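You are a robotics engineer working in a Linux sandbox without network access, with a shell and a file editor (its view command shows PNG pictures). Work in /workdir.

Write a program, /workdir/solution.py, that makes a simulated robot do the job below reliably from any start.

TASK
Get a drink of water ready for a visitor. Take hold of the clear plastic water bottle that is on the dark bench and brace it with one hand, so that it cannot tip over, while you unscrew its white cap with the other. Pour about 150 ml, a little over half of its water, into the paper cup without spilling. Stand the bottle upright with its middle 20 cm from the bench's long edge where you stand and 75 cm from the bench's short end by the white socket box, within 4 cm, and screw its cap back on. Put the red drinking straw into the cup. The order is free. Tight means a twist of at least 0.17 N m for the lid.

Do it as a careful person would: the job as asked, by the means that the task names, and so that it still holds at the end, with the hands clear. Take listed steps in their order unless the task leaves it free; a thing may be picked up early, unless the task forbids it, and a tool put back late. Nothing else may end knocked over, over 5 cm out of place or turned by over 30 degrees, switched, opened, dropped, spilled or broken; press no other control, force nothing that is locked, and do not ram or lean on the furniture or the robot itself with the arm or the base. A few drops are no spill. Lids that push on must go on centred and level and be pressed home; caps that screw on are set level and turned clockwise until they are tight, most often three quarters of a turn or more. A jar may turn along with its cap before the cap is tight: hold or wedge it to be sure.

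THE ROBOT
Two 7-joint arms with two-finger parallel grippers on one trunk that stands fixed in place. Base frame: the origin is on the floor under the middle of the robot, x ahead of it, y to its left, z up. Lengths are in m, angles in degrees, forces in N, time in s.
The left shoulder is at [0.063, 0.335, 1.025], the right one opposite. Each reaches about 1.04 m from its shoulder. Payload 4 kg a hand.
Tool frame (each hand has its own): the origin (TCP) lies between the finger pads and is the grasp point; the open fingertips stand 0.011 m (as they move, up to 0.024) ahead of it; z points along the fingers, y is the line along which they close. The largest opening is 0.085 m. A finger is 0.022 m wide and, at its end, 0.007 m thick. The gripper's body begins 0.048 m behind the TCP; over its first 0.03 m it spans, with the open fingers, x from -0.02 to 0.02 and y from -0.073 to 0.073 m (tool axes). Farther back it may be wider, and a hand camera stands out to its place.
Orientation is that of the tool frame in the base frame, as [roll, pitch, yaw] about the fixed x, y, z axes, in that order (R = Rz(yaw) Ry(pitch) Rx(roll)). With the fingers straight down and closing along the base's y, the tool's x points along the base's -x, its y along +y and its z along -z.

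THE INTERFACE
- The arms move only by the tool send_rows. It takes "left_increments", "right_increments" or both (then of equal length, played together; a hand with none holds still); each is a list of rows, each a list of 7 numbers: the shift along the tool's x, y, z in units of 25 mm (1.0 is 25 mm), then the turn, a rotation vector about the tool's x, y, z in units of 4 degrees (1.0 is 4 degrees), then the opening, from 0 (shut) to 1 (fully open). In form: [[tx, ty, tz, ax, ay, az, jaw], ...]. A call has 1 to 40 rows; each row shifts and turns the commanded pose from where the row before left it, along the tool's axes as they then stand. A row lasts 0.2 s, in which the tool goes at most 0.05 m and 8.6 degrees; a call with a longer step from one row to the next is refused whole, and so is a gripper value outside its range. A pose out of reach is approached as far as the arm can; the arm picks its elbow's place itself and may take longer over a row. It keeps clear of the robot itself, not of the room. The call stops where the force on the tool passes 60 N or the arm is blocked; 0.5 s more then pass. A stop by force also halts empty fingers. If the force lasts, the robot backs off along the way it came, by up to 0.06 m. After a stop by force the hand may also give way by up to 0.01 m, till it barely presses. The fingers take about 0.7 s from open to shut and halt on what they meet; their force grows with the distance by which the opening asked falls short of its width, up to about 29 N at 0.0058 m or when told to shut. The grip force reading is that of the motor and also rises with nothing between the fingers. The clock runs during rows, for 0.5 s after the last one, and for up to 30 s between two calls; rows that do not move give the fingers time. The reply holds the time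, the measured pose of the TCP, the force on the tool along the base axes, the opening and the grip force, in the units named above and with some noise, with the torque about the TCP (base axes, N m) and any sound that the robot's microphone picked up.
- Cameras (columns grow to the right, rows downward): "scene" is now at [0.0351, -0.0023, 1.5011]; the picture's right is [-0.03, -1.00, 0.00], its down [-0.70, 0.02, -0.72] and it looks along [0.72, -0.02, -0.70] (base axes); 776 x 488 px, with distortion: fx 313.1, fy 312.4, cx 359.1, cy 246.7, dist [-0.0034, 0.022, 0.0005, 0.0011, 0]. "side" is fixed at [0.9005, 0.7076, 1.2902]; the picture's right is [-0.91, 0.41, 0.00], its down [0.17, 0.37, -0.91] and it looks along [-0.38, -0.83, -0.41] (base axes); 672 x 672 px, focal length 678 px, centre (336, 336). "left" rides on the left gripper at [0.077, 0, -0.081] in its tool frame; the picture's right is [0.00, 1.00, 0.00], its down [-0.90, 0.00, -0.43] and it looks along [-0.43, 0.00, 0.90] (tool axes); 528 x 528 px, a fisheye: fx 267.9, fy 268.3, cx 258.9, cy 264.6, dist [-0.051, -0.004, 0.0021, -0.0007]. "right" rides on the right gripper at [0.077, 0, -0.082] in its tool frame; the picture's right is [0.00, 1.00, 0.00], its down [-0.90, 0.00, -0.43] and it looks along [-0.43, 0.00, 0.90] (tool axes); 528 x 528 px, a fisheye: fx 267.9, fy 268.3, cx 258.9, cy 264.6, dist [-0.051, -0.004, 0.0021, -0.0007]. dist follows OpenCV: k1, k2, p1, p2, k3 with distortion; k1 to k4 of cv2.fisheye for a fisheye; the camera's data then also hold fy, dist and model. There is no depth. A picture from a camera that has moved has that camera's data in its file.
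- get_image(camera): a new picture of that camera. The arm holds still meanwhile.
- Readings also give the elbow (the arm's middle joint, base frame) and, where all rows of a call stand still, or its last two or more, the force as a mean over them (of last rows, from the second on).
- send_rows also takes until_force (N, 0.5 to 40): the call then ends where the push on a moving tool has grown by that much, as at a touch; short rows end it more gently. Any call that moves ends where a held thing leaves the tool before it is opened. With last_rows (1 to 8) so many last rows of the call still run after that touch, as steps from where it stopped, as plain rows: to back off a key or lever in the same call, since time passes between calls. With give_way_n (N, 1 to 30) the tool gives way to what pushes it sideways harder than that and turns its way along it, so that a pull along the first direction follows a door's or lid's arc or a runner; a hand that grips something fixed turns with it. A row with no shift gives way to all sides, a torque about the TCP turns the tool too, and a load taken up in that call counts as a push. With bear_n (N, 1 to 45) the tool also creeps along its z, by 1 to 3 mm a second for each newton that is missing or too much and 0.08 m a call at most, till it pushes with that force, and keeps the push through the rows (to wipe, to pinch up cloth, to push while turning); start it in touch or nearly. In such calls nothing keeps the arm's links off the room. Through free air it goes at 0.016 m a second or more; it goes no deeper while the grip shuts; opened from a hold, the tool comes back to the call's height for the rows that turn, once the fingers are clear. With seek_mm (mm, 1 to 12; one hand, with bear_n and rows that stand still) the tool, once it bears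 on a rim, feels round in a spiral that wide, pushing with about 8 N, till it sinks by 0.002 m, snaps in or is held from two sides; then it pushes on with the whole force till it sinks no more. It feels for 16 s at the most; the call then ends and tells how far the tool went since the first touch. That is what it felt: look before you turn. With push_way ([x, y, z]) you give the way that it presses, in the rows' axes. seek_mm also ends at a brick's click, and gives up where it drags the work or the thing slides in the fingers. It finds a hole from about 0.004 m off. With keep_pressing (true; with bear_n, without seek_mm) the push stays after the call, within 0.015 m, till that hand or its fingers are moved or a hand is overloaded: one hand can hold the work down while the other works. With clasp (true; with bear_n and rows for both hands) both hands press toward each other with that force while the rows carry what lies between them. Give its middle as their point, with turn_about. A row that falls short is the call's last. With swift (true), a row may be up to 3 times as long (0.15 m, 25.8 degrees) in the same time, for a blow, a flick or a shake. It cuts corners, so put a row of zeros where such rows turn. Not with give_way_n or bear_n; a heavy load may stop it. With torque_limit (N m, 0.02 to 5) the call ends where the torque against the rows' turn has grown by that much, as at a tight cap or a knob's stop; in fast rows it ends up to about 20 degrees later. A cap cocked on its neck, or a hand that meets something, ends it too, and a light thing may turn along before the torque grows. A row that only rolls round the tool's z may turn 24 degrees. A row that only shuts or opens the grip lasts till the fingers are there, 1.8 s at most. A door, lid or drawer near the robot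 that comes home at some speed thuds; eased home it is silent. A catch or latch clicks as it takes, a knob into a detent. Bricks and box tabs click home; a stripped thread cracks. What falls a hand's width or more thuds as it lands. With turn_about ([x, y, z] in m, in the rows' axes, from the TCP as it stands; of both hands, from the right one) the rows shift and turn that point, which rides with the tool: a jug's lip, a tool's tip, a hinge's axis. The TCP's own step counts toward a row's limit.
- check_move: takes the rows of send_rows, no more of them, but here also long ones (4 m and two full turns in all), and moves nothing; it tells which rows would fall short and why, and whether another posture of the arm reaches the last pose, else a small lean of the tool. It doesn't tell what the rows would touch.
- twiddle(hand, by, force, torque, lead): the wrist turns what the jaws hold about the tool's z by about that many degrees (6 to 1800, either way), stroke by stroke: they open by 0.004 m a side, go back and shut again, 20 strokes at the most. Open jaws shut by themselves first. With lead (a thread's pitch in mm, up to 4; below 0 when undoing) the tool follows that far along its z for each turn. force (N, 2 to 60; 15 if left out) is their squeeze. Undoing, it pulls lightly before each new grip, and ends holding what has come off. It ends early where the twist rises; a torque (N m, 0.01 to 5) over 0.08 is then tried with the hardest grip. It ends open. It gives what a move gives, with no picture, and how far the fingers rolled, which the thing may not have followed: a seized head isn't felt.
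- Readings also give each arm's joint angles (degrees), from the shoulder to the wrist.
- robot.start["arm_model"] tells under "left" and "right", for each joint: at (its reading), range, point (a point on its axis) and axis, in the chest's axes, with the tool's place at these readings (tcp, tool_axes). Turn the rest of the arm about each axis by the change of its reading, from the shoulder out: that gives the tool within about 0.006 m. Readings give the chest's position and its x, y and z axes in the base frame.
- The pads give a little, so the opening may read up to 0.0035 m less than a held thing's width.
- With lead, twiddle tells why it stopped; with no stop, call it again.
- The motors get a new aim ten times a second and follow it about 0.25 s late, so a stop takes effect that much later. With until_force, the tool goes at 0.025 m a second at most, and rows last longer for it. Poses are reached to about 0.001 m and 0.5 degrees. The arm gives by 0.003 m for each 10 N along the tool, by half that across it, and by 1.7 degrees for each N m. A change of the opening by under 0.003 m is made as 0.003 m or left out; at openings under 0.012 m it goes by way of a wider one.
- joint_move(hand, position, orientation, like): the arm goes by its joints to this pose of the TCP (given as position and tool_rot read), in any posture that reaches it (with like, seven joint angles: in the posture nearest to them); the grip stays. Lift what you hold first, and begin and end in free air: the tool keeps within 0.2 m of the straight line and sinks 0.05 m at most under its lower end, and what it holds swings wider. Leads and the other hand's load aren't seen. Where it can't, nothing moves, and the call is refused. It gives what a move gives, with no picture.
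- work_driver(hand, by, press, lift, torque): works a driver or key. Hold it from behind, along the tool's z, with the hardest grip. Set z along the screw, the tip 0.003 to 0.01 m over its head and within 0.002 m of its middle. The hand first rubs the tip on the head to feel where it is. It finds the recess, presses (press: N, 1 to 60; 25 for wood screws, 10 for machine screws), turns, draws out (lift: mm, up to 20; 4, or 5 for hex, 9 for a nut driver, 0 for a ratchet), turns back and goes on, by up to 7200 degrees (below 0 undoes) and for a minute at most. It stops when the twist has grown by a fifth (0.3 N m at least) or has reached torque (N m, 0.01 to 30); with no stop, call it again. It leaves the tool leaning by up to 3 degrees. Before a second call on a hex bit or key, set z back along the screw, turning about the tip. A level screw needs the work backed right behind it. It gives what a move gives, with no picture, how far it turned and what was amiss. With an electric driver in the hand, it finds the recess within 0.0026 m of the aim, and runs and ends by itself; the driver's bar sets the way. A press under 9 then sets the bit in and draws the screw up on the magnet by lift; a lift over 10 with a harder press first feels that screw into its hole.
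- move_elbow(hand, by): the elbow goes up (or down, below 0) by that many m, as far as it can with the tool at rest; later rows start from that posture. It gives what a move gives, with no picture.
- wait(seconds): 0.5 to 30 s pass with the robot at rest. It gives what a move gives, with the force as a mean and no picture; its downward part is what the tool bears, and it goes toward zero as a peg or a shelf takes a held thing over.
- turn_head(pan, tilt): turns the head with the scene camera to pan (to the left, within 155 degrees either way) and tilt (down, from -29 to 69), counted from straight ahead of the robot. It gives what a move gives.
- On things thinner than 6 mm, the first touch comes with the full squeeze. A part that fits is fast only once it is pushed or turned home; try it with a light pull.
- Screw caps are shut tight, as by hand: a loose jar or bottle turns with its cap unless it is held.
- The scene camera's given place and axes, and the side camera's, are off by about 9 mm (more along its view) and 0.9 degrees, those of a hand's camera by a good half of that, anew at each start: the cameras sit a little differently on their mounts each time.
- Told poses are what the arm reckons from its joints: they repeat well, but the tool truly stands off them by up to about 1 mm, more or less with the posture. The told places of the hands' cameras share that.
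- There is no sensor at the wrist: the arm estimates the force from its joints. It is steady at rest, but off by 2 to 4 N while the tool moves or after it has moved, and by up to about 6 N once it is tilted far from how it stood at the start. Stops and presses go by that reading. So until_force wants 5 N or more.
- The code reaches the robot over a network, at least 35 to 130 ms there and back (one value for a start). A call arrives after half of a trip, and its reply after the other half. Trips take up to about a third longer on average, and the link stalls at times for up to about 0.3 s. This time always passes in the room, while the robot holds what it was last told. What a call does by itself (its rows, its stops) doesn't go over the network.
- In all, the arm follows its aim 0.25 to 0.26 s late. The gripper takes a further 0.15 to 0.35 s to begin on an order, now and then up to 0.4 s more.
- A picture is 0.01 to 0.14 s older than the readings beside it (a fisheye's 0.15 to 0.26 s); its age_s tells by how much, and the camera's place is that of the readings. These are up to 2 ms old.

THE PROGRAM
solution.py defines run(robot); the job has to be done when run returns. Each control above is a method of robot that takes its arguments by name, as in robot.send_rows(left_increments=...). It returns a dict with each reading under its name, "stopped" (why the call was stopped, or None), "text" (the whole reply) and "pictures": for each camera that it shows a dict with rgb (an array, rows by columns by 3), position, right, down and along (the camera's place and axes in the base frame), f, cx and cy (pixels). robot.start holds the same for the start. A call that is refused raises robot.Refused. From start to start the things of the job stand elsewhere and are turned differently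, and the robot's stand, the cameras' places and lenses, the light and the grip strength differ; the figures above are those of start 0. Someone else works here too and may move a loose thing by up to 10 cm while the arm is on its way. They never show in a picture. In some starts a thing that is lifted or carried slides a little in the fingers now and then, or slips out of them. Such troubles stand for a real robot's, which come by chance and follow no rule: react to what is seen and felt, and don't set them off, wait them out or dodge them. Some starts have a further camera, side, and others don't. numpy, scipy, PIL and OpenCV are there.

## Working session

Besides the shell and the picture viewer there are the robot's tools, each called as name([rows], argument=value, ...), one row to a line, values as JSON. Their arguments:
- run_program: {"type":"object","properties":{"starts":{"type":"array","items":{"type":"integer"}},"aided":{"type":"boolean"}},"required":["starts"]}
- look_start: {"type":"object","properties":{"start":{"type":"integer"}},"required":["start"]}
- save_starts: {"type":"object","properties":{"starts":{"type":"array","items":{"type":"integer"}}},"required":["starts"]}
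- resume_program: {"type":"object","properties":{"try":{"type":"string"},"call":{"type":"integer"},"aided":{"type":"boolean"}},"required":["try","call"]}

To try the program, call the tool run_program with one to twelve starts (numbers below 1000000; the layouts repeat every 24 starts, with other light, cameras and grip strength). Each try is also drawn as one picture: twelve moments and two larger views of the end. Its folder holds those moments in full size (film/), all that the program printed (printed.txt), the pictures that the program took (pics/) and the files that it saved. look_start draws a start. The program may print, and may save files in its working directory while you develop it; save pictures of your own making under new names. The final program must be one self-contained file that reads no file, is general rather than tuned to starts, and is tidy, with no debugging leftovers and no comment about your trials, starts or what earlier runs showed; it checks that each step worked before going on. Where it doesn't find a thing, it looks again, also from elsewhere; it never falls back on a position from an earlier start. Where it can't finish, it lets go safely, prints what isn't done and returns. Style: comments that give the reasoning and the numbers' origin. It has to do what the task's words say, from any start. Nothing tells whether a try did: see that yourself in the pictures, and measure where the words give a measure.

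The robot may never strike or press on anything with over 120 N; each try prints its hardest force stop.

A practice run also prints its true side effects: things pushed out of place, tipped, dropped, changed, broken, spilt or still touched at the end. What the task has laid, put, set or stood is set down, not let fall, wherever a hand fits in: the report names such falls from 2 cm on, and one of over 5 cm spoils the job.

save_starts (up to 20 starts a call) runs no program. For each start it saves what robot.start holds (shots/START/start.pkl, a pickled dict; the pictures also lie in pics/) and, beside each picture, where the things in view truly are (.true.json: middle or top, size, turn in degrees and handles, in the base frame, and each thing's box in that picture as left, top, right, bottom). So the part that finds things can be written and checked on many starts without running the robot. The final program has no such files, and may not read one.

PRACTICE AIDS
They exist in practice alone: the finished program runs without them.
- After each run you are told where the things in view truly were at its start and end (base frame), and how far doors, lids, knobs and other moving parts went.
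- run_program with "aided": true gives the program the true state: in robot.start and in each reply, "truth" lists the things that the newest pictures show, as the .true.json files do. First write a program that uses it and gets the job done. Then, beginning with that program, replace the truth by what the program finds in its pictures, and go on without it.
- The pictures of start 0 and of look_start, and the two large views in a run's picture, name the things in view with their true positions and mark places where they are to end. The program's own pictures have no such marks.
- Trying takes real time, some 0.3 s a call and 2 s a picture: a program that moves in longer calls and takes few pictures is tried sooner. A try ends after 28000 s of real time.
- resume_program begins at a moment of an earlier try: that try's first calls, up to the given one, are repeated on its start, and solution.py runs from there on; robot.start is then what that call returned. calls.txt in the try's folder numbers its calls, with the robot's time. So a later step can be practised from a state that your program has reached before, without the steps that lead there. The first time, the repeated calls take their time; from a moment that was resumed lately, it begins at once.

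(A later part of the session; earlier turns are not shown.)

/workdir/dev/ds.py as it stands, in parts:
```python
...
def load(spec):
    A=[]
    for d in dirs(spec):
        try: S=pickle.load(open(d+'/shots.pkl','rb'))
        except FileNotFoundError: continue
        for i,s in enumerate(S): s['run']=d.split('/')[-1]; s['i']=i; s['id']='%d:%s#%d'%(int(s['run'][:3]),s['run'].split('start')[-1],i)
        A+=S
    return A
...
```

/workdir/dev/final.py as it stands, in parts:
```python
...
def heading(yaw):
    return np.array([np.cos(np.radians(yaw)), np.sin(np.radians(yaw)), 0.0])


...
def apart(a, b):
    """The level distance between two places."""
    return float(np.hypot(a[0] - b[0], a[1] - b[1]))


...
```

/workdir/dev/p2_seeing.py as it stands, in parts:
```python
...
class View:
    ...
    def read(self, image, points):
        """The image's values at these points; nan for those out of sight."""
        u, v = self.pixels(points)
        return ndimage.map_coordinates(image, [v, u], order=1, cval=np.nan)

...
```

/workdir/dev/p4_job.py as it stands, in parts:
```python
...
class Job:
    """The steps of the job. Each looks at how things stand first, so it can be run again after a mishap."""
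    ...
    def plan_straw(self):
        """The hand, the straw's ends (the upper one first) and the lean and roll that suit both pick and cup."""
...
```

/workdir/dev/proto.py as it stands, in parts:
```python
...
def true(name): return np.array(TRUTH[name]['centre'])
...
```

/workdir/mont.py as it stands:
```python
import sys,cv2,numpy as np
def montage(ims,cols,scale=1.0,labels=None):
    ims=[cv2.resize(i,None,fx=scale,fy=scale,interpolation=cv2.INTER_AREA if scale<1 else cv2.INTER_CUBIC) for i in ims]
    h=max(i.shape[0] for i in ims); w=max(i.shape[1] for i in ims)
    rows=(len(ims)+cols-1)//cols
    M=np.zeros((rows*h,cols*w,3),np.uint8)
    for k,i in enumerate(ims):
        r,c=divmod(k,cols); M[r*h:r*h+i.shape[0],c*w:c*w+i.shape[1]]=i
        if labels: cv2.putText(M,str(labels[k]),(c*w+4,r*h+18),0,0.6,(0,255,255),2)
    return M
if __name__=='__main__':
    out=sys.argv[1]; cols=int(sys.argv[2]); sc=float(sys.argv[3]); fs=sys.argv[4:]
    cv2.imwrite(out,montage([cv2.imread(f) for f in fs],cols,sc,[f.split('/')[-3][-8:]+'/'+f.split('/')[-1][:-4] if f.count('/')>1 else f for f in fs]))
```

```bash
cd /workdir && cat dev/p1_geometry.py; cat dev/log2.py; cat dev/x_right.py dev/x_cal48.py
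```

```text
"""Get a drink of water ready: open the bottle, pour, close it, stand it in its place, put the straw in the cup.

The right hand handles the bottle, always level and from the side. The left hand works the cap from above,
at a spot near the bench's edge that both arms can reach, and keeps the cap while the right hand pours.
Things are found with the two hand cameras, by fitting their known shapes to the pictures. The amount
poured is read off the water line in the cup.

Lengths are in m, angles in degrees. A pose is (position of the TCP, rotation matrix) in the base frame;
a height is counted from the bench top.
"""
import itertools

import cv2
import numpy as np
from scipy import ndimage
from scipy.spatial.transform import Rotation

# What the task asks for.
POUR_ML = 150
FROM_EDGE, FROM_END = 0.20, 0.75

# Measured sizes of the bench and the things on it. Pairs are (height, radius).
BENCH_Z = 0.79
FREE_DEPTH = 0.22                  # the front strip of the bench; the exhibits stand behind it
BOTTLE_H, BOTTLE_R = 0.201, 0.032
BOTTLE_PROFILE = np.array([(0, 0.032), (0.128, 0.032), (0.15, 0.025), (0.18, 0.0145), (0.188, 0.0165), (0.201, 0.0135)])
LABEL_FOOT, LABEL_TOP, NECK_RING = (0.112, 0.0325), (0.153, 0.024), (0.188, 0.0138)
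CAP_TOP, CAP_H, CAP_R = 0.204, 0.012, 0.016
CUP_H, CUP_R, CUP_FLOOR = 0.112, 0.045, 0.0075
CUP_LIP, LIP_R = (0.1102, 0.0442), 0.0018       # the middle of the rolled lip, and the roll's own radius
SLEEVE_TOP, STRIPE_TOP = (0.088, 0.0415), (0.065, 0.039)
STRAW_L, STRAW_R = 0.225, 0.0035

# The robot, from its arm model.
SHOULDER = {'left': np.array([0.06, 0.33, 1.025]), 'right': np.array([0.06, -0.33, 1.025])}
UPPER_ARM, FOREARM, HAND = 0.4208, 0.3143, 0.3093
FULL_OPEN = 0.085
FINGERTIP = np.array([0.011, 0.0, 0.0235])     # its corner on the camera's side, with the jaws nearly shut

# The bottle is held on its straight part, just under the label. Its wall is soft: this opening
# squeezes it with about 10 N, three times its weight, where shut jaws would crush it.
GRIP_H, HOLD = 0.095, 0.053

UP = np.array([0.0, 0.0, 1.0])


class Failure(Exception):
    """A step did not work out."""


# ---------------------------------------------------------------------------------------------- geometry

def unit(v):
    v = np.asarray(v, float)
    return v / np.linalg.norm(v, axis=-1, keepdims=True)


def turn(axis, degrees):
    return Rotation.from_rotvec(unit(axis) * np.radians(degrees)).as_matrix()


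def heading(yaw):
    return np.array([np.cos(np.radians(yaw)), np.sin(np.radians(yaw)), 0.0])


def bearing(v):
    return float(np.degrees(np.arctan2(v[1], v[0])))


def at(place, height):
    """The point (or points) at a height over a place on the bench."""
    place = np.asarray(place, float)
    return np.stack(np.broadcast_arrays(place[..., 0], place[..., 1], BENCH_Z + height), -1)


def apart(a, b):
    """The level distance between two places."""
    return float(np.hypot(a[0] - b[0], a[1] - b[1]))


def aim(yaw, dip=0.0):
    """The tool pointing toward yaw and dipped below the level, with its camera on top."""
    level = np.column_stack([UP, np.cross(heading(yaw), UP), heading(yaw)])
    return level @ turn([0, 1, 0], -dip)


def radial(hand, place):
    """The bearing of a place from a shoulder; a hand that points this way has its wrist straightest."""
    return bearing(at(place, 0) - SHOULDER[hand])


def fill_in(way, step=0.02, angle=5.0):
    """The poses of a way, with more put in between so that no step is longer than given."""
    poses = [way[0]]
    for (p, R), (q, S) in zip(way, way[1:]):
        w = Rotation.from_matrix(R.T @ S).as_rotvec()
        n = int(np.ceil(max(np.linalg.norm(q - p) / step, np.degrees(np.linalg.norm(w)) / angle, 1)))
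        poses += [(p + (q - p) * k / n, R @ Rotation.from_rotvec(w * k / n).as_matrix()) for k in range(1, n + 1)]
    return poses


def posture(hand, pose, wrist=0):
    """Joint angles for a pose with the elbow at its highest, that elbow's place, and the reach to spare.

    The wrist can take any pose bent one way or the other; wrist=-1 asks for it bent upward.
    The reach to spare counts 1 degree short of a joint's limit as 2 mm.
    """
    p, R = pose
    to_wrist = p - HAND * R[:, 2] - SHOULDER[hand]
    span = np.linalg.norm(to_wrist)
    d = np.clip(span, 0.15, UPPER_ARM + FOREARM - 1e-6)
    bend = np.degrees(np.arccos((d * d - UPPER_ARM ** 2 - FOREARM ** 2) / (2 * UPPER_ARM * FOREARM)))
    lift = np.degrees(np.arccos(to_wrist[2] / span)
                      - np.arccos((d * d + UPPER_ARM ** 2 - FOREARM ** 2) / (2 * UPPER_ARM * d)))
    swing = bearing(to_wrist)
    plane = turn(UP, swing)
    left_over = (plane @ turn([0, 1, 0], lift + bend)).T @ R @ np.diag([-1.0, -1.0, 1.0])
    z = left_over[:, 2]
    roll = np.degrees(np.arctan(z[1] / (z[0] or 1e-9)))
    if wrist * (z @ heading(roll)) < 0:
        roll -= 180 * np.sign(roll)
    pitch = np.degrees(np.arctan2(z @ heading(roll), z[2]))
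    spin = bearing(((turn(UP, roll) @ turn([0, 1, 0], pitch)).T @ left_over)[:, 0])
    side = 1 if hand == 'left' else -1
    joints = [-side * swing, lift, 0.0, bend, side * roll, pitch, side * spin]
    elbow = SHOULDER[hand] + UPPER_ARM * (plane @ turn([0, 1, 0], lift))[:, 2]
    spare = min(UPPER_ARM + FOREARM - 0.003 - span, 0.002 * min(143 - bend, 116 - abs(pitch), 170 - abs(spin)))
    return [float(j) for j in joints], elbow, spare


def slack(hand, way):
    return min(posture(hand, pose)[2] for pose in way)


def hand_balls(width):
    """Balls (x, y, z, radius in the tool frame) that cover fingers, knuckles, body, wrist and camera."""
    y = width / 2 + 0.005
    balls = [(0, s * y, z, 0.012) for s in (-1, 1) for z in (0.008, -0.012)]
    balls += [(0, s * (y + 0.052) / 2, -0.032, 0.018) for s in (-1, 1)]
    balls += [(0, s * 0.052, z, 0.022) for s in (-1, 1) for z in (-0.055, -0.08)]
    balls += [(0, 0, z, 0.042) for z in (-0.09, -0.115, -0.14)]
    balls += [(0, 0, z, 0.049) for z in np.arange(-0.17, -0.33, -0.025)]
    balls += [(0.088, 0, -0.087, 0.024), (-0.042, 0, -0.095, 0.028)]
    balls += [(0.065, s * 0.028, -0.148, 0.026) for s in (-1, 1)]
    return np.array(balls)


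def bottle_balls():
    """Balls that cover the bottle in the hand."""
    return np.array([(h - GRIP_H, 0, 0, np.interp(h, *BOTTLE_PROFILE.T)) for h in np.arange(0.012, BOTTLE_H, 0.012)])


def clearance(way, balls, posts):
    """The least gap along a way between the tool's balls and upright cylinders (place, radius, height)."""
    centres = np.concatenate([p + balls[:, :3] @ R.T for p, R in way])
    radii = np.tile(balls[:, 3], len(way))
    gaps = []
    for place, radius, height in posts:
        out = np.maximum(np.linalg.norm(centres[:, :2] - place[:2], axis=1) - radius, 0)
        over = np.maximum(centres[:, 2] - BENCH_Z - height, 0)
        gaps.append((np.hypot(out, over) - radii).min())
    return min(gaps)




# ---- development only
import pickle, inspect, traceback
np.set_printoptions(precision=4, suppress=True, linewidth=200)
SHOTS = []; LOGF = open('log.txt', 'w'); TRUTH = {}; NCALL = [0]
def note(*a): print(*a, file=LOGF, flush=True)
def where():
    names = [f.function for f in inspect.stack(0)[2:]]
    return '<'.join(n for n in names if hasattr(Job, n) and not n.startswith('_'))
_call = Rig.call
def call(self, name, **arguments):
    NCALL[0] += 1
    try: reply = _call(self, name, **arguments)
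    except Failure as e:
        note('   REFUSED', e); raise
    tag = where()
    if name == 'get_image':
        cam = arguments['camera']; fresh = {}
        for t in reply.get('truth', []):
            if t['name'] in ('water bottle', 'paper cup', 'lid', 'drinking straw', 'demo bench'):
                if t['name'] == 'water bottle' and t['centre'][1] < -0.55: continue
                TRUTH[t['name']] = fresh[t['name']] = t
        pic = dict(reply['pictures'][cam]); pic['rgb'] = cv2.imencode('.png', pic['rgb'][..., ::-1])[1].tobytes()
        SHOTS.append(dict(tag=tag, cam=cam, pic=pic, truth=dict(TRUTH), fresh=list(fresh), now={k: v for k, v in self.now.items() if k not in ('pictures', 'truth', 'text')}))
        note('%3d pic' % NCALL[0], len(SHOTS) - 1, cam, tag, ' '.join('%s%s/%s' % (k[-3:], v['centre'], v['tilt']) for k, v in fresh.items() if 'centre' in v))
    elif name != 'wait':
        hand = arguments.get('hand') or ('left' if 'left_increments' in arguments else 'right')
        extra = [l for l in reply['text'].split('\n') if not l.startswith(('t:', 'left_', 'right_', 'chest', 'head', 'left joints', 'right joints'))]
        note('%3d' % NCALL[0], '%.1f' % reply['t'], name[:5], hand[0], tag.split('<')[0], reply[hand + '_position'], 'q', [round(q) for q in reply[hand + '_joint angles']], 'F', reply[hand + '_contact_force'], 'w', reply[hand + '_grip_width'], reply[hand + '_grasp_force'], ' | '.join(extra)[:200])
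    return reply
Rig.call = call
def traced(f):
    def g(*a, **k):
        r = f(*a, **k)
        note('      >', f.__name__, str(r).replace('\n', ' ').replace('array', '').replace('np.float64', '')[:150]); return r
    g.__name__ = f.__name__
    return g
_seen = dict(SEEN)
for _n in 'calibrate find_border find_bottle grip_height find_top held_cap find_cup fit_lip water_in_cup find_straw held_straw'.split():
    _f = globals()[_n]; globals()[_n] = traced(_f)
    if _f in _seen: SEEN[globals()[_n]] = _seen[_f]
_run = run
def run(robot):
    try: _run(robot)
    except Exception:
        note(traceback.format_exc()); raise
    finally: pickle.dump(SHOTS, open('shots.pkl', 'wb'))
def _run(robot):
    job=resumed(robot,False,False); rig=job.rig; job.bottle=np.array([0.859,0.156])
    pi=Job.plan_insertion
    Job.plan_insertion=lambda self,hand,*a: pi(self,hand,*a) if hand=='right' else None
    for k in range(3):
        if attempt(job.put_straw,'straw'): break
        attempt(job.recover,'recovering')

CALS={'left': [[-0.003222222222222223, 5.555555555555552e-05, -0.0023539094650205754], [0.9826997518539429, 0.988924503326416, 1.029658555984497]], 'right': [[-0.006166666666666667, 0.008611111111111113, 0.010954732510288067], [0.9909747242927551, 0.9993046522140503, 1.0099005699157715]]}
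```

```bash
cd /workdir && cat dev/p2_seeing.py
```

```text
# ------------------------------------------------------------------------------------------------ seeing
#
# A thing is found by trying places for it and asking how well the picture shows the edges that it would
# have there. Each edge's contrast goes through tanh, scaled to that edge's usual size, so a score runs
# from about 0 (nothing there) to 1 whatever the light, and no single bright spot can carry it.

class View:
    """A picture of a hand's fisheye camera, read by points in space."""

    def __init__(self, picture, tool, offset=np.zeros(3), balance=np.ones(3)):
        self.tool = tool
        self.axes = np.array([picture['right'], picture['down'], picture['along']])
        self.origin = np.array(picture['position']) + tool[1] @ offset
        self.lens = picture['f'], picture['fy'], picture['cx'], picture['cy'], np.array(picture['dist'])
        self.rgb = np.asarray(picture['rgb'], np.float32) * np.float32(balance)
        red, green, blue = np.moveaxis(cv2.GaussianBlur(self.rgb, (0, 0), 0.7), -1, 0)
        level = (red + green + blue) / 3 + 25      # the 25 keeps the grain in dark parts from counting
        self.light = np.log(level)
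        self.blue = (blue - red) / level
        self.red = (red - green) / level

    def pixels(self, points):
        fx, fy, cx, cy, k = self.lens
        x, y, z = np.moveaxis((points - self.origin) @ self.axes.T, -1, 0)
        aside = np.hypot(x, y) + 1e-12
        angle = np.arctan2(aside, z)
        bent = angle * np.polyval([*k[::-1], 1], angle * angle) / aside
        outside = angle > np.radians(61)           # the lens's round picture ends here
        return np.where(outside, -9, cx + fx * bent * x), np.where(outside, -9, cy + fy * bent * y)

    def read(self, image, points):
        """The image's values at these points; nan for those out of sight."""
        u, v = self.pixels(points)
        return ndimage.map_coordinates(image, [v, u], order=1, cval=np.nan)

    def step(self, image, points, way):
        """How much the image rises across these points, from a way before them to a way after."""
        return np.nan_to_num(self.read(image, points + way) - self.read(image, points - way))

    def from_tool(self, points):
        return self.tool[0] + points @ self.tool[1].T

    def arc(self, feet, axis, height, radius, angles):
        """Points on a circle round an axis, for each of several feet; angle 0 faces the camera.

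        With them come the outward direction and the one square to the circle as the camera sees it,
        which leads up on the near side and inward on the far side.
        """
        middle = (feet + height * axis)[:, None]
        side = unit(np.cross(axis, self.origin - middle))
        angles = np.radians(angles)[:, None]
        outward = np.cos(angles) * np.cross(side, axis) + np.sin(angles) * side
        points = middle + radius * outward
        return points, outward, unit(np.cross(self.origin - points, np.cross(axis, outward)))


def search(score, centre, span, steps, rounds):
    """The best point and its score on a grid round centre, refined round by round."""
    centre, span = np.array(centre, float), np.array(span, float)
    steps = np.broadcast_to(steps, centre.shape)
    for _ in range(rounds):
        axes = [np.linspace(c - s, c + s, n) for c, s, n in zip(centre, span, steps)]
        grid = np.stack(np.meshgrid(*axes, indexing='ij'), -1).reshape(-1, len(centre))
        values = np.nan_to_num(score(grid), nan=-1)
        centre = grid[np.argmax(values)]
        span, steps = 2 * span / (steps - 1), np.full(len(centre), 7)
    return centre, values.max()


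def calibrate(picture, tool):
    """How far the camera stands off its told place, the gains that undo its colour cast, and the score.

    Each fingertip has a light grey strip on the camera's side, at a known place while the jaws are
    fully open. Fitting the two brings the camera's error of some 5 mm down to about 1 mm near the hand.
    """
    view = View(picture, tool)
    x, ys, zs = 0.0084, (0.045, 0.0505), (-0.0265, 0.0087)
    along, across = np.linspace(*zs, 12)[1:-1], np.linspace(*ys, 6)[1:-1]
    rim = [(y, z, dy, 0) for y, dy in zip(ys, (1, -1)) for z in along]
    rim += [(y, z, 0, dz) for z, dz in zip(zs, (1, -1)) for y in across]
    points, inward = np.hsplit(np.array([(x, s * y, z, 0, s * dy, dz) for y, z, dy, dz in rim for s in (-1, 1)]), 2)

    def contrast(offsets):
        return view.step(view.light, view.from_tool(points - offsets[:, None]), 0.0008 * inward @ tool[1].T).mean(axis=1)

    offset, quality = search(contrast, np.zeros(3), [0.018, 0.015, 0.022], (25, 21, 19), 4)
    middle = view.from_tool(np.array([(x, s * np.mean(ys), z) for s in (-1, 1) for z in along]) - offset)
    colour = np.array([view.read(view.rgb[..., c], middle).mean() for c in range(3)])
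    return offset, colour.mean() / colour, quality


def find_border(view, centre, inward, length):
    """Where a border of the bench runs, within 0.2 m of centre: a thin bright trim with blue carpet beyond."""
    run = np.linspace(-0.5, 0.5, 40)[:, None]

    def score(tried):
        shift, skew = tried.T[..., None, None]
        points = at(centre, 0) + length * run * np.cross(UP, inward) + (shift + length * skew * run) * inward
        inside, outside = (view.read(view.light, points + s * 0.007 * inward) for s in (1, -1))
        trim = np.nan_to_num(view.read(view.light, points) - np.maximum(inside, outside - 0.4))
        carpet = np.maximum(view.step(view.blue, points, -0.012 * inward), 0)
        return (np.tanh(trim / 0.4) + np.tanh(carpet / 0.3)).mean(axis=1) / 2

    (shift, _), quality = search(score, [0, 0], [0.2, 0.05], (135, 9), 3)
    return (at(centre, 0) @ inward + shift) if quality > 0.4 else None


def label_foot(view, feet, axis, reach):
    """The lower edge of the blue band at the label's foot, read a reach either side of it."""
    points, _, up = view.arc(feet, axis, *LABEL_FOOT, np.linspace(-55, 55, 9))
    return np.tanh(view.step(view.blue, points, reach * up) / 0.3).mean(axis=1)


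def find_bottle(view, centre, span):
    """The place and score of the bottle, standing. The plastic hardly shows, so this goes by label and cap."""
    def score(places, reach):
        feet = at(places, 0)
        points, _, up = view.arc(feet, UP, *LABEL_TOP, np.linspace(-65, 65, 9))
        top = np.tanh(view.step(view.light, points, -reach * up) / 0.4).mean(axis=1)
        sides = []
        for circle in ((0.117, 0.0325), (0.125, 0.0325), (0.133, 0.0324), (0.140, 0.031)):
            points = view.arc(feet, UP, *circle, np.array([-75, 75]))[0]
            inward = reach * unit(np.cross(UP, view.origin - points)) * np.array([[1], [-1]])
            sides.append(np.tanh(view.step(view.light, points, inward) / 0.6 + view.step(view.blue, points, inward) / 0.4))
        cap = view.read(view.light, view.arc(feet, UP, CAP_TOP - 0.005, 0.6 * CAP_R, np.arange(0, 360, 60))[0])
        neck = view.read(view.light, view.arc(feet, UP, 0.172, 0.02, np.array([-50, 50]))[0])
        white = np.tanh(np.nan_to_num(cap.min(axis=1) - neck.mean(axis=1)) / 0.4)
        return (2 * label_foot(view, feet, UP, reach) + top + np.mean(sides, axis=(0, 2)) + np.maximum(white, 0)) / 5

    place, quality = search(lambda p: score(p, 0.003), centre[:2], span, (np.array(span) / 0.002).astype(int) + 1, 2)
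    pixel = np.linalg.norm(at(place, 0.13) - view.origin) / view.lens[0]
    return search(lambda p: score(p, max(1.2 * pixel, 0.001)), place, [0.006, 0.006], 9, 3)[0], quality


def grip_height(view):
    """How high up the bottle the jaws hold it, going by the label's foot, and how blue the band there is."""
    p, up = view.tool[0], view.tool[1][:, 0]
    height = search(lambda h: label_foot(view, p - h * up, up, 0.001), [GRIP_H + 0.01], [0.025], 51, 2)[0][0]
    band = view.arc(p[None], up, LABEL_FOOT[0] + 0.003 - height, LABEL_FOOT[1], np.linspace(-35, 35, 9))[0]
    return height, view.read(view.blue, band).mean()


def cap_score(view, tops, axis, reach):
    """A white disc: the far half of its top edge and the near part of its lower edge."""
    white = view.light - view.blue
    far, _, inward = view.arc(tops, axis, 0, CAP_R, np.arange(90, 271, 10))
    near, _, up = view.arc(tops, axis, -CAP_H, CAP_R, np.arange(-60, 61, 15))
    return (2 * np.tanh(view.step(white, far, reach * inward) / 0.6).mean(axis=1)
            + np.tanh(view.step(white, near, reach * up) / 0.6).mean(axis=1)) / 3


def ring_score(view, tops, axis, reach):
    """The white ring, 3 mm wide, round the bottle's open neck."""
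    points, outward, _ = view.arc(tops, axis, 0, NECK_RING[1], np.arange(0, 360, 10))
    ring = view.read(view.light, points)
    beside = [view.read(view.light, points + s * (0.0016 + reach) * outward) for s in (-1, 1)]
    return np.tanh((ring - np.array(beside)) / 0.5).mean(axis=(0, 2))


def find_top(view, score, height, place):
    """The place and score of the cap or the neck's ring, seen from above."""
    for span, reach in ((0.03, 0.002), (0.003, 0.0008)):
        place, quality = search(lambda p: score(view, at(p, height), UP, reach), place[:2], [span, span], 31, 2)
    return place, quality


def held_cap(view):
    """How far the held cap sits off the middle along the tool's x; the jaws centre it in y.

    Its rounded far edge makes the fit fall 1.8 mm short.
    """
    def score(xz):
        return cap_score(view, view.from_tool(np.insert(xz, 1, 0, axis=1)), -view.tool[1][:, 2], 0.0008)
    return search(score, [0, 0.008], [0.014, 0.014], 29, 3)[0][0] + 0.0018


def far_lip(view, feet, reach):
    points, _, inward = view.arc(feet, UP, *CUP_LIP, np.arange(70, 291, 10))
    return np.tanh(view.step(view.light, points - LIP_R * inward, reach * inward) / 0.4).mean(axis=1)


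def find_cup(view, centre, span):
    """The place and score of the cup: a white mouth with a round lip, over a brown sleeve with a dark stripe."""
    def score(places):
        feet = at(places, 0)
        points, _, up = view.arc(feet, UP, *SLEEVE_TOP, np.linspace(-70, 70, 9))
        sleeve = np.tanh(view.step(view.blue, points, 0.003 * up) / 0.25).mean(axis=1)
        points, _, up = view.arc(feet, UP, *STRIPE_TOP, np.linspace(-60, 60, 9))
        stripe = np.tanh(view.step(view.light - view.blue, points, 0.003 * up) / 0.6).mean(axis=1)
        mouth = view.arc(feet, UP, CUP_H, 0.028, np.arange(0, 360, 45))[0]
        white = view.read(view.light - np.abs(view.blue) - np.median(view.light), mouth)
        white = np.tanh(np.nan_to_num(white) / 0.5).mean(axis=1)
        return np.maximum(white, 0) * (2 * far_lip(view, feet, 0.003) + 2 * sleeve + stripe) / 5

    return search(score, centre[:2], span, (np.array(span) / 0.002).astype(int) + 1, 3)


def fit_lip(view, place):
    """The cup's foot, with its height free, fitted to the lip from close by; and the score.

    The free height takes up what is left of the camera's error, so that the water line is then
    measured against the cup itself.
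    """
    def score(feet):
        points, _, inward = view.arc(feet, UP, *CUP_LIP, np.arange(-50, 51, 10))
        near = np.tanh(view.step(view.light, points + LIP_R * inward, -0.001 * inward) / 0.3).mean(axis=1)
        return (2 * far_lip(view, feet, 0.001) + near) / 3

    return search(score, at(place, 0), [0.009] * 3, 13, 3)


def water_in_cup(view, foot, most):
    """The ml of water in the cup, up to most; None if no water line shows.

    The line is sought on the far inner wall, which is darker and bluer below it. That wall is a cone
    of 0.030 m radius at the foot, widening by 0.107 m per m.
    """
    heights = np.arange(0.010, 0.085, 0.0005)
    radii, floor = 0.030 + 0.107 * heights, 0.030 + 0.107 * CUP_FLOOR
    ml = 1e6 * np.pi / 3 * (floor ** 2 + floor * radii + radii ** 2) * (heights - CUP_FLOOR)
    wall = np.array([view.arc(foot[None], UP, h, r, np.linspace(130, 230, 21))[0][0]
                     for h, r, v in zip(heights, radii, ml) if v <= most])
    line = np.tanh(view.step(view.light, wall, 0.0015 * UP) / 0.25 - view.step(view.blue, wall, 0.0015 * UP) / 0.12)
    line = ndimage.uniform_filter1d(line, 5, axis=1)
    return float(np.median(ml[line.argmax(axis=0)])) if np.median(line.max(axis=0)) > 0.4 else None


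def find_straw(view, centre, plane, span, least):
    """The two ends of the longest thin red streak in a plane, if it is at least that long, or else None."""
    a, b = (np.arange(-s, s, 0.002) for s in span)
    grid = centre + a[:, None, None] * plane[0] + b[None, :, None] * plane[1]
    red = np.nan_to_num(view.read(view.red, grid))
    labels, _ = ndimage.label(red > 0.3, np.ones((3, 3)))
    ends = None
    for k, box in enumerate(ndimage.find_objects(labels), 1):
        inside = labels[box] == k
        points, redness = grid[box][inside], red[box][inside]
        points = points[redness > 0.55 * np.percentile(redness, 90)]    # the blurred fringe is left out
        if len(points) < 30:
            continue
        middle = points.mean(axis=0)
        axes = np.linalg.svd(points - middle, full_matrices=False)[2]
        along, across = axes[:2] @ (points - middle).T
        if across.std() < 0.005 and least < np.ptp(along) < STRAW_L + 0.04:
            least, ends = np.ptp(along), np.array([middle + along.min() * axes[0], middle + along.max() * axes[0]])
    return ends


def held_straw(view, pose):
    """Tip and direction, in its tool frame, of the straw in a hand at that pose; None if it doesn't show.

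    The straw can only turn and slide in the plane of the pads, so one view from the side places it.
    It is traced from the fingertips for as far as it stays redder than both its sides.
    """
    reach = np.arange(0.02, 0.22, 0.002)

    def lines(tried):
        angle, offset = np.radians(tried[:, 0]), tried[:, 1:]
        along = np.stack([-np.cos(angle), 0 * angle, np.sin(angle)], -1)
        across = np.cross(along, (0, -1, 0))
        return (FINGERTIP + offset * across)[:, None] + reach[:, None] * along[:, None], along, across

    def ridge(tried):
        points, _, across = lines(tried)
        on, *beside = (view.read(view.red, pose[0] + (points + d * across[:, None]) @ pose[1].T) for d in (0, 0.009, -0.009))
        return np.tanh(np.nan_to_num(on - np.maximum(*beside)) / 0.3)

    best, quality = search(lambda tried: ridge(tried)[:, reach < 0.11].mean(axis=1), [45, 0], [50, 0.02], (51, 21), 3)
    points, along, _ = lines(best[None])
    return (points[0, np.argmax(np.cumsum(ridge(best[None])[0] - 0.4))], along[0]) if quality > 0.5 else None
```

```bash
cd /workdir && ls shots | head -40 | tr '\n' ' '; ls shots/3; ls runs | tr '\n' ' '; cat dev/lab.py; cat dev/t33.py; cat dev/x_cap.py; cat dev/x_moved.py; cat dev/troubles.py
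```

```text
0 1 10 11 12 13 14 15 16 17 18 19 2 20 21 22 23 24 25 26 27 28 29 3 30 31 32 33 34 35 36 37 38 39 4 5 6 7 8 9 pics
start.pkl
003_start0 004_start0 005_start0 006_start0 007_start0 008_start1 009_start2 009_start3 009_start4 009_start5 009_start6 009_start7 009_start8 009_start9 010_start4 010_start5 010_start6 010_start7 011_start4 011_start7 012_start4 012_start6 012_start7 013_start6 013_start7 014_start10 014_start11 014_start12 014_start13 014_start14 014_start15 014_start16 014_start7 015_start11 015_start17 015_start8 016_start18 016_start19 016_start20 016_start21 016_start22 016_start23 016_start8 017_start48 017_start49 017_start50 017_start51 017_start52 017_start53 017_start54 017_start55 017_start57 017_start58 017_start59 017_start60 018_start60 019_start60 020_start61 020_start62 020_start63 020_start64 020_start65 020_start80 020_start84 020_start87 021_start48 022_start48 023_start48 024_start48 025_start48 026_start48 027_start48 028_start48 029_start24 029_start25 029_start26 029_start27 029_start32 029_start39 030_start48 import sys,time,itertools; sys.path.insert(0,'/workdir/dev')
from ds import *
exec(open('/workdir/dev/final.py').read())
np.set_printoptions(precision=4, suppress=True, linewidth=200)
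def tool(s,h=None):
    h=h or s['cam']; n=s['now']
    return np.array(n[h+'_position']),Rotation.from_euler('xyz',n[h+'_tool_rot'],degrees=True).as_matrix()
def T(s,name): return np.array(s['truth'][name]['centre'])
def draw(im,view,pts,col=(255,0,0),sc=1,r=0):
    u,v=view.pixels(np.asarray(pts).reshape(-1,3))
    for a,b in zip(u,v):
        if a>=0: cv2.circle(im,(int(round((a+0.5)*sc-0.5)),int(round((b+0.5)*sc-0.5))),r,col,-1)
def starts():
    out=[]
    for k in range(40):
        st=pickle.load(open('/workdir/shots/%d/start.pkl'%k,'rb'))
        for cam in ('left','right'):
            out.append((k,cam,st['pictures'][cam],(np.array(st[cam+'_position']),Rotation.from_euler('xyz',st[cam+'_tool_rot'],degrees=True).as_matrix()),st[cam+'_grip_width']))
    return out
import os
_CF='/workdir/dev/cal.pkl'
CAL=pickle.load(open(_CF,'rb')) if os.path.exists(_CF) else {}
def views(spec,tags=None,cam=None):
    A=load(spec); out=[]; new=False
    for s in A:
        if s['tag'].endswith('survey') and not s['tag'].startswith('straw') and s['cam']!='scene' and (s['run'],s['cam']) not in CAL:
            CAL[s['run'],s['cam']]=calibrate(pic(s),tool(s)); new=True
    if new: pickle.dump(CAL,open(_CF,'wb'))
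    for s in A:
        if s['cam']=='scene' or (cam and s['cam']!=cam): continue
        if tags and not any(s['tag']==t or (t.endswith('*') and s['tag'].startswith(t[:-1])) or t in s['tag'].split('<') for t in tags.split()): continue
        yield s,View(pic(s),tool(s),*CAL[s['run'],s['cam']][:2])
def crop(v,point,half,size=240,im=None):
    u,w=v.pixels(np.array(point)); im=v.rgb if im is None else im
    M=np.array([[2*half/size,0,u-half],[0,2*half/size,w-half]])
    return np.clip(cv2.warpAffine(im,M,(size,size),flags=cv2.INTER_CUBIC|cv2.WARP_INVERSE_MAP),0,255).astype(np.uint8)
def unroll(v,xy,r,hs,span=75,n=120):
    b=bearing(v.origin-at(xy,0)); a=np.radians(b+np.linspace(-span,span,n)); rr=np.broadcast_to(r,hs.shape)
    P=np.stack([xy[0]+rr[:,None]*np.cos(a),xy[1]+rr[:,None]*np.sin(a),BENCH_Z+hs[:,None]+0*a],-1)
    return np.nan_to_num(np.stack([v.read(v.rgb[...,c],P) for c in range(3)],-1))
import sys,re; sys.path.insert(0,'/workdir/dev')
from ds import *
for d in dirs(sys.argv[1]):
    L=open(d+'/log.txt').read().split('\n')
    k=[i for i,l in enumerate(L) if 'twidd l close_bottle' in l]
    if not k: continue
    k=k[0]
    P=lambda l:np.array(eval(re.search(r'(\[[^\]]*\]) q',l).group(1)))
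    over,touch,end=P(L[k-2]),P(L[k-1]),P(L[k])
    S=[s for s in pickle.load(open(d+'/shots.pkl','rb')) if s['tag']=='sight_top<close_bottle']
    tr=S[-1]['truth'].get('water bottle')
    caps=[]
    for s in S:
        if 'lid' in s['fresh']:
            from scipy.spatial.transform import Rotation
            R=Rotation.from_euler('xyz',s['now']['left_tool_rot'],degrees=True).as_matrix()
            caps.append(R.T@(np.array(s['truth']['lid']['centre'])-s['now']['left_position']))
    hc=[l.split('held_cap')[1] for l in L[k-9:k] if 'held_cap' in l]
    print(d[-11:],'touch-bottle',np.round(1000*(touch[:2]-tr['centre'][:2]),1) if tr else '', 'tilt',tr and tr['tilt'],'cap in hand',np.round(1000*np.mean(caps,0),1) if caps else '','z %.4f end %.4f'%(touch[2],end[2]),np.round(1000*(end-touch)[:2],1),'stop' if 'stopped' in L[k-1] else 'NOSTOP',re.search('rolled: \S*',L[k]).group(0), S[-1]['truth']['lid']['tilt'] if tr else '')

def resumed(robot, held=True, cap=True):
    job=Job(robot); rig=job.rig
    job.edge,job.end=0.66,-0.60; job.cup=np.array([0.771,-0.191]); job.straw=np.array([[0.76,0.025,0.7935],[0.76,0.25,0.7935]])
    cal=pickle.load(open('/workdir/dev/cal.pkl','rb')) if False else CALS
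    rig.cameras={h:[np.array(c) for c in cal[h]] for h in cal}
    if held:
        rig.opening['right']=HOLD; job.in_hand['right']='bottle'; job.bottle=rig.pose('right')[0][:2]
        job.grip_reading=grip_height(rig.look('right'))
    if cap:
        rig.opening['left']=0.0; job.in_hand['left']='cap'
    return job
def _run(robot):
    job=resumed(robot); rig=job.rig
    top=Job.sight_top; OFF=[np.zeros(2)]
    def sight_top(self,score,height):
        p,v=top(self,score,height)
        if score is ring_score: p=p+OFF[0]; OFF[0]=np.zeros(2)
        return p,v
    Job.sight_top=sight_top
    for off in OFFSETS:
        OFF[0]=np.array(off)/1000; note('#### offset',off)
        for k in range(3):
            if attempt(job.close_bottle,'closing %s'%(off,)): break
            attempt(job.recover,'recovering')
        rig.look('left'); print(off,'tries',k+1,TRUTH['lid']['centre'],TRUTH['lid']['tilt'],TRUTH['water bottle']['centre'])
        job.open_bottle(); v=rig.look('left'); note('#### open view'); find_top(v,cap_score,CAP_TOP,job.bottle); find_top(v,ring_score,NECK_RING[0],job.bottle)

def _wrap():
    def jog(self,rng):
        return 0.1*heading(rng.uniform(0,360))
    survey,pick,pour=Job.survey,Job.pick_straw,Job.pour; done=set()
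    def rng(self): return np.random.default_rng(int(abs(self.rig.robot.start['right_position'][0])*1e4)+len(done))
    def new_survey(self):
        survey(self); r=rng(self)
        while True:
            b=self.bottle+jog(self,r)[:2]
            if apart(b,self.cup)>0.12 and b[0]<0.95: break
        note('#### bottle belief',b-self.bottle); self.bottle=b
    def new_pour(self):
        if 'cup' not in done:
            done.add('cup'); d=jog(self,rng(self))[:2]; note('#### cup belief',d); self.cup=self.cup+d
        pour(self)
    def new_pick(self,hand,ends,lean,roll):
        if 'straw' not in done:
            done.add('straw'); d=jog(self,rng(self)); d[0]=-abs(d[0]); note('#### straw belief',d); ends=ends+d
            d=0.7*jog(self,rng(self))[:2]; note('#### cup belief',d); self.cup=self.cup+d
        return pick(self,hand,ends,lean,roll)
    new_survey.__name__='survey'
    Job.survey,Job.pour,Job.pick_straw=new_survey,new_pour,new_pick
_wrap()
import sys; sys.path.insert(0,'/workdir/dev')
from ds import *
from scipy.spatial.transform import Rotation
import itertools
def pose(now,h): return np.array(now[h+'_position']),Rotation.from_euler('xyz',now[h+'_tool_rot'],degrees=True).as_matrix()
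A=load(sys.argv[1])
for run,S in itertools.groupby(A,key=lambda s:s['run']):
    S=list(S); last={}; out=[]
    for s in S:
        for name,hand,lo,hi in (('water bottle','right',0.04,0.068),('lid','left',0.02,0.036),('drinking straw','left',0.001,0.0075),('paper cup',None,0,0)):
            if name not in s['fresh']: continue
            c=np.array(s['truth'][name]['centre']); held=hand and lo<s['now'][hand+'_grip_width']<hi
            if name=='lid' and (not held or 'straw' in s['tag']): last.pop(name,None); continue
            if held: p,R=pose(s['now'],hand); c=R.T@(c-p)
            if name in last and last[name][0]==held and np.linalg.norm(c-last[name][1])>0.005:
                out.append('%s %s #%d %s d=%s tilt %s'%(name[-6:],'SLID' if held else 'MOVED',s['i'],s['tag'],np.round((c-last[name][1])*1000).astype(int),s['truth'][name]['tilt']))
            last[name]=(held,c)
    L=open('/workdir/runs/'+run+'/log.txt').read() if glob.glob('/workdir/runs/'+run+'/log.txt') else ''
    for l in L.split('\n'):
        if 'heard' in l or 'out of reach' in l: out.append(l[:22].strip()+' '+l[l.find(' w ')+15:][:90])
    print(run,'; '.join(out))
```

```bash
cd /workdir && ls shots/pics | head -12; python3 - <<'E'
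import json,glob
for k in range(24):
    T={}
    for f in sorted(glob.glob('/workdir/shots/pics/*')):
        if f.endswith('.true.json') and ('start%d_'%k in f or '/%d_'%k in f or '/%03d_'%k in f):
            d=json.load(open(f)); d=d if isinstance(d,list) else d.get('things',d)
            for t in d:
                if t['name']=='water bottle' and t['centre'][1]<-0.55: continue
                T[t['name']]=t
    print(k,{n[-5:]:(t.get('centre'),t.get('turn')) for n,t in T.items() if n in('water bottle','paper cup','drinking straw')})
E
```

```text
0 {}
1 {}
2 {}
3 {}
4 {}
5 {}
6 {}
7 {}
8 {}
9 {}
10 {}
11 {}
12 {}
13 {}
14 {}
15 {}
16 {}
17 {}
18 {}
19 {}
20 {}
21 {}
22 {}
23 {}ls: cannot access 'shots/pics': No such file or directory
```

```bash
cd /workdir && ls shots/0 shots/0/* | head -20; ls pics | head; cat dev/ds.py
```

```text
shots/0/start.pkl

shots/0:
pics
start.pkl

shots/0/pics:
000_left.json
000_left.png
000_left.true.json
000_right.json
000_right.png
000_right.true.json
000_scene.json
000_scene.png
000_scene.true.json
000_side.json
000_side.png
000_side.true.json
import pickle,cv2,numpy as np,glob,sys
sys.path.insert(0,'/workdir')
from mont import montage
def dirs(spec):
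    # '9:8' -> runs/009_start8 ; '9' -> all of run 9
    out=[]
    for part in str(spec).split(','):
        r,_,s=part.partition(':')
        out+=sorted(glob.glob('/workdir/runs/%03d_start%s'%(int(r),s or '*')),key=lambda d:int(d.split('start')[-1]))
    return out
def load(spec):
    A=[]
    for d in dirs(spec):
        try: S=pickle.load(open(d+'/shots.pkl','rb'))
        except FileNotFoundError: continue
        for i,s in enumerate(S): s['run']=d.split('/')[-1]; s['i']=i; s['id']='%d:%s#%d'%(int(s['run'][:3]),s['run'].split('start')[-1],i)
        A+=S
    return A
def rgb(s): return cv2.imdecode(np.frombuffer(s['pic']['rgb'],np.uint8),1)[...,::-1].copy()
def pic(s): p=dict(s['pic']); p['rgb']=rgb(s); return p
def show(ims,cols,sc=1.0,labels=None,out='/workdir/v/a.png'):
    cv2.imwrite(out,montage([np.ascontiguousarray((i if i.ndim==3 else np.dstack([i]*3))[...,::-1]).astype(np.uint8) for i in ims],cols,sc,labels))
if __name__=='__main__':
    S=load(sys.argv[1]); cols=int(sys.argv[2]); sc=float(sys.argv[3]); sel=sys.argv[4:]
    T=[s for s in S if s['cam']!='scene' and (str(s['i']) in sel or s['tag'] in sel or s['tag']+'/'+s['cam'][0] in sel)]
    show([rgb(s) for s in T],cols,sc,['%s %s'%(s['id'],s['tag']) for s in T])
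```

```bash
cd /workdir && cat > dev/t40.py <<'E'
exec(open('/workdir/dev/lab.py').read())
import json
LAY=[]
for k in range(24):
    Tt={}
    for f in sorted(glob.glob('/workdir/shots/%d/pics/*.true.json'%k)):
        d=json.load(open(f)); d=d if isinstance(d,list) else d.get('things',d)
        for t in d:
            if t['name']=='water bottle' and t['centre'][1]<-0.55: continue
            Tt[t['name']]=t
    LAY.append(Tt)
    print(k,{n[-5:]:(t.get('centre'),t.get('turn')) for n,t in Tt.items() if n in('water bottle','paper cup','drinking straw','demo bench')})
pickle.dump(LAY,open('/workdir/dev/lay.pkl','wb'))
print(LAY[0]['drinking straw'], LAY[0]['demo bench'])
E
python3 dev/t40.py
```

```text
0 {'ottle': ([0.845, -0.024, 0.89], None), 'r cup': ([0.771, -0.191, 0.846], None), 'bench': (None, None), 'straw': ([0.76, 0.137, 0.793], None)}
1 {'ottle': ([0.827, -0.113, 0.89], None), 'r cup': ([0.784, -0.327, 0.846], None), 'bench': (None, None), 'straw': ([0.76, 0.087, 0.793], None)}
2 {'ottle': ([0.816, -0.132, 0.89], None), 'r cup': ([0.798, -0.246, 0.846], None), 'bench': (None, None), 'straw': ([0.71, 0.137, 0.793], None)}
3 {'ottle': ([0.876, -0.09, 0.89], None), 'r cup': ([0.727, -0.3, 0.846], None), 'bench': (None, None), 'straw': ([0.76, 0.187, 0.793], None)}
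4 {'ottle': ([0.816, 0.084, 0.89], None), 'r cup': ([0.765, -0.273, 0.846], None), 'bench': (None, None), 'straw': ([0.71, 0.187, 0.793], None)}
5 {'ottle': ([0.745, -0.005, 0.89], None), 'r cup': ([0.661, -0.302, 0.846], None), 'bench': (None, None), 'straw': ([0.71, 0.187, 0.793], None)}
6 {'ottle': ([0.835, -0.051, 0.89], None), 'r cup': ([0.886, -0.216, 0.846], None), 'bench': (None, None), 'straw': ([0.76, 0.137, 0.793], None)}
7 {'ottle': ([0.928, -0.161, 0.89], None), 'r cup': ([0.891, -0.303, 0.846], None), 'bench': (None, None), 'straw': ([0.76, 0.087, 0.793], None)}
8 {'ottle': ([0.637, 0.039, 0.89], None), 'r cup': ([0.693, -0.074, 0.846], None), 'bench': (None, None), 'straw': ([0.71, 0.137, 0.793], None)}
9 {'ottle': ([0.684, 0.033, 0.89], None), 'r cup': ([0.902, -0.117, 0.846], None), 'bench': (None, None), 'straw': ([0.76, 0.187, 0.793], None)}
10 {'ottle': ([0.724, -0.061, 0.89], None), 'r cup': ([0.793, -0.354, 0.846], None), 'bench': (None, None), 'straw': ([0.76, 0.137, 0.793], None)}
11 {'ottle': ([0.876, -0.149, 0.89], None), 'r cup': ([0.7, -0.326, 0.846], None), 'bench': (None, None), 'straw': ([0.71, 0.137, 0.793], None)}
12 {'ottle': ([0.874, 0.003, 0.89], None), 'r cup': ([0.733, -0.294, 0.846], None), 'bench': (None, None), 'straw': ([0.76, 0.137, 0.793], None)}
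13 {'ottle': ([0.842, 0.097, 0.89], None), 'r cup': ([0.792, -0.215, 0.846], None), 'bench': (None, None), 'straw': ([0.76, 0.137, 0.793], None)}
14 {'ottle': ([0.702, -0.101, 0.89], None), 'r cup': ([0.818, -0.266, 0.846], None), 'bench': (None, None), 'straw': ([0.76, 0.087, 0.793], None)}
15 {'ottle': ([0.898, -0.117, 0.89], None), 'r cup': ([0.663, -0.096, 0.846], None), 'bench': (None, None), 'straw': ([0.71, 0.137, 0.793], None)}
16 {'ottle': ([0.901, 0.166, 0.89], None), 'r cup': ([0.755, -0.332, 0.846], None), 'bench': (None, None), 'straw': ([0.76, 0.187, 0.793], None)}
17 {'ottle': ([0.868, -0.051, 0.89], None), 'r cup': ([0.7, -0.416, 0.846], None), 'bench': (None, None), 'straw': ([0.76, 0.087, 0.793], None)}
18 {'ottle': ([0.836, -0.102, 0.89], None), 'r cup': ([0.652, -0.322, 0.846], None), 'bench': (None, None), 'straw': ([0.71, 0.187, 0.793], None)}
19 {'ottle': ([0.908, -0.166, 0.89], None), 'r cup': ([0.641, -0.305, 0.846], None), 'bench': (None, None), 'straw': ([0.71, 0.137, 0.793], None)}
20 {'ottle': ([0.955, -0.125, 0.89], None), 'r cup': ([0.774, -0.247, 0.846], None), 'bench': (None, None), 'straw': ([0.76, 0.137, 0.793], None)}
21 {'ottle': ([0.839, -0.158, 0.89], None), 'r cup': ([0.895, -0.306, 0.846], None), 'bench': (None, None), 'straw': ([0.76, 0.087, 0.793], None)}
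22 {'ottle': ([0.721, -0.06, 0.89], None), 'r cup': ([0.861, -0.228, 0.846], None), 'bench': (None, None), 'straw': ([0.76, 0.137, 0.793], None)}
23 {'ottle': ([0.738, -0.051, 0.89], None), 'r cup': ([0.859, -0.204, 0.846], None), 'bench': (None, None), 'straw': ([0.76, 0.137, 0.793], None)}
{'name': 'drinking straw', 'centre': [0.76, 0.137, 0.793], 'size': [0.007, 0.007, 0.225], 'yaw': 0.0, 'tilt': 90, 'foot_top_z': [0.79, 0.797], 'box': [215, 481, 283, 619]} {'name': 'demo bench', 'top': [1.04, 0.09, 0.79], 'size': [1.36, 0.74], 'yaw': -90.0}
```

```bash
cd /workdir && cat > dev/t41.py <<'E'
exec(open('/workdir/dev/lab.py').read())
LAY=pickle.load(open('/workdir/dev/lay.pkl','rb'))
rng=np.random.default_rng(0)
import collections
from multiprocessing import Pool
def one(a):
    k,what,seed=a; rng=np.random.default_rng(seed)
    L=LAY[k]; j=Job.__new__(Job)
    edge=L['demo bench']['top'][0]-0.37; cy=L['demo bench']['top'][1]
    j.edge=edge-0.0; j.end=cy-0.68
    j.bottle=np.array([edge+0.195,cy+0.065]); j.cup=np.array(L['paper cup']['centre'][:2])
    s=np.array(L['drinking straw']['centre']); yaw=90
    for _ in range(100):
        d=rng.uniform(0.04,0.1)*heading(rng.uniform(0,360))
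        if what=='straw':
            if s[0]+d[0]>edge+0.01: s=s+d; yaw+=rng.uniform(-25,25); break
        elif what=='cup':
            if j.cup[0]+d[0]>edge+0.02: j.cup=j.cup+d[:2]; break
    j.straw=np.array([s-0.1125*heading(yaw),s+0.1125*heading(yaw)])
    out=[]
    pi=Job.plan_insertion
    for hand in ('left','right'):
        j.plan_insertion=lambda h,*a: pi(j,h,*a) if h==hand else None
        try: j.plan_straw(); out.append(hand[0])
        except Failure: pass
    return k,what,''.join(out),np.round(d[:2],2),round(float(yaw)),round(min(apart(p,j.bottle) for p in np.linspace(*j.straw,30)),3)
with Pool(8) as P: R=P.map(one,[(k,w,100*k+s) for k in range(24) for w in('straw','cup') for s in range(8)])
for w in ('straw','cup'): print(w,collections.Counter(r[2] for r in R if r[1]==w))
for r in R:
    if 'l' not in r[2]: print(r)
E
nproc; time python3 dev/t41.py
```

```text
2
straw Counter({'lr': 84, 'l': 54, 'r': 28, '': 26})
cup Counter({'lr': 183, 'l': 8, 'r': 1})
(0, 'straw', 'r', array([ 0.07, -0.02]), 72, 0.024)
(0, 'straw', '', array([0.09, 0.05]), 95, 0.016)
(0, 'straw', '', array([ 0.03, -0.08]), 91, 0.075)
(0, 'straw', '', array([ 0.06, -0.05]), 104, 0.057)
(1, 'straw', 'r', array([ 0.08, -0.  ]), 70, 0.018)
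(1, 'straw', '', array([0.1 , 0.02]), 71, 0.011)
(2, 'straw', 'r', array([ 0.03, -0.07]), 96, 0.086)
(3, 'straw', '', array([ 0.06, -0.04]), 84, 0.039)
(5, 'straw', 'r', array([ 0.04, -0.06]), 97, 0.069)
(6, 'straw', '', array([0.09, 0.  ]), 98, 0.018)
(6, 'straw', '', array([ 0.04, -0.04]), 106, 0.075)
(6, 'straw', 'r', array([0.05, 0.  ]), 65, 0.04)
(6, 'straw', '', array([ 0.02, -0.04]), 95, 0.088)
(6, 'straw', 'r', array([-0.01, -0.09]), 66, 0.07)
(7, 'straw', '', array([ 0.09, -0.03]), 105, 0.025)
(7, 'straw', 'r', array([ 0.01, -0.07]), 90, 0.094)
(7, 'straw', '', array([ 0.04, -0.05]), 99, 0.072)
(7, 'cup', 'r', array([ 0.09, -0.03]), 90, 0.105)
(8, 'straw', '', array([0.06, 0.  ]), 89, 0.044)
(8, 'straw', '', array([ 0.05, -0.06]), 86, 0.049)
(9, 'straw', '', array([ 0.08, -0.03]), 83, 0.022)
(9, 'straw', 'r', array([-0. , -0.1]), 78, 0.082)
(9, 'straw', '', array([0.09, 0.05]), 88, 0.021)
(9, 'straw', '', array([0.08, 0.02]), 93, 0.028)
(10, 'straw', '', array([0.08, 0.01]), 74, 0.025)
(10, 'straw', 'r', array([ 0.04, -0.02]), 79, 0.056)
(11, 'straw', 'r', array([ 0.07, -0.05]), 74, 0.014)
(12, 'straw', '', array([ 0.04, -0.03]), 97, 0.073)
(13, 'straw', 'r', array([ 0.03, -0.03]), 74, 0.063)
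(13, 'straw', 'r', array([ 0.07, -0.07]), 79, 0.019)
(14, 'straw', 'r', array([ 0.06, -0.  ]), 65, 0.032)
(14, 'straw', 'r', array([0.04, 0.05]), 76, 0.071)
(14, 'straw', '', array([ 0.07, -0.01]), 109, 0.041)
(15, 'straw', '', array([ 0.05, -0.01]), 84, 0.053)
(15, 'straw', '', array([ 0.04, -0.02]), 94, 0.067)
(16, 'straw', '', array([ 0.06, -0.  ]), 79, 0.041)
(16, 'straw', 'r', array([ 0.02, -0.09]), 68, 0.047)
(17, 'straw', 'r', array([0.08, 0.02]), 70, 0.027)
(17, 'straw', '', array([ 0.05, -0.05]), 115, 0.083)
(17, 'straw', 'r', array([ 0.07, -0.01]), 74, 0.032)
(17, 'straw', 'r', array([ 0.02, -0.03]), 83, 0.077)
(17, 'straw', 'r', array([ 0.04, -0.04]), 73, 0.041)
(19, 'straw', 'r', array([ 0.02, -0.09]), 71, 0.053)
(19, 'straw', 'r', array([ 0.03, -0.09]), 69, 0.034)
(20, 'straw', '', array([ 0.09, -0.02]), 98, 0.02)
(20, 'straw', '', array([ 0.04, -0.04]), 98, 0.07)
(20, 'straw', 'r', array([ 0.07, -0.05]), 66, 0.003)
(21, 'straw', 'r', array([ 0.05, -0.02]), 78, 0.042)
(21, 'straw', '', array([0.06, 0.07]), 73, 0.057)
(22, 'straw', 'r', array([-0.  , -0.08]), 79, 0.088)
(22, 'straw', 'r', array([ 0.08, -0.04]), 76, 0.013)
(22, 'straw', '', array([ 0.05, -0.06]), 103, 0.07)
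(23, 'straw', 'r', array([ 0.05, -0.07]), 87, 0.053)
(23, 'straw', 'r', array([ 0.  , -0.05]), 79, 0.087)
(23, 'straw', 'r', array([ 0.06, -0.01]), 81, 0.042)
real	0m22.640s
user	0m44.486s
sys	0m0.092s
```

```bash
cd /workdir && sed -e "s/^exec(open('\/workdir\/dev\/lab.py').read())/exec(open('\/workdir\/dev\/lab.py').read()); exec(open('\/workdir\/dev\/final.py').read().replace('(0, 6, -6)','(0,6,-6,12,-12,18,-18,24,-24)'))/" -e "s/for hand in ('left','right'):/for hand in ('left',):/" dev/t41.py > dev/t42.py && time python3 dev/t42.py
```

```text
straw Counter({'l': 181, '': 11})
cup Counter({'l': 191, '': 1})
(0, 'straw', '', array([ 0.06, -0.05]), 104, 0.057)
(1, 'straw', '', array([0.1 , 0.02]), 71, 0.011)
(6, 'straw', '', array([0.09, 0.  ]), 98, 0.018)
(7, 'straw', '', array([ 0.09, -0.03]), 105, 0.025)
(7, 'cup', '', array([ 0.09, -0.03]), 90, 0.105)
(8, 'straw', '', array([ 0.05, -0.06]), 86, 0.049)
(13, 'straw', '', array([ 0.07, -0.07]), 79, 0.019)
(14, 'straw', '', array([ 0.07, -0.01]), 109, 0.041)
(15, 'straw', '', array([ 0.05, -0.01]), 84, 0.053)
(20, 'straw', '', array([ 0.09, -0.02]), 98, 0.02)
(22, 'straw', '', array([ 0.05, -0.06]), 103, 0.07)
(23, 'straw', '', array([ 0.05, -0.07]), 87, 0.053)
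real	0m40.748s
user	1m20.492s
sys	0m0.132s
```

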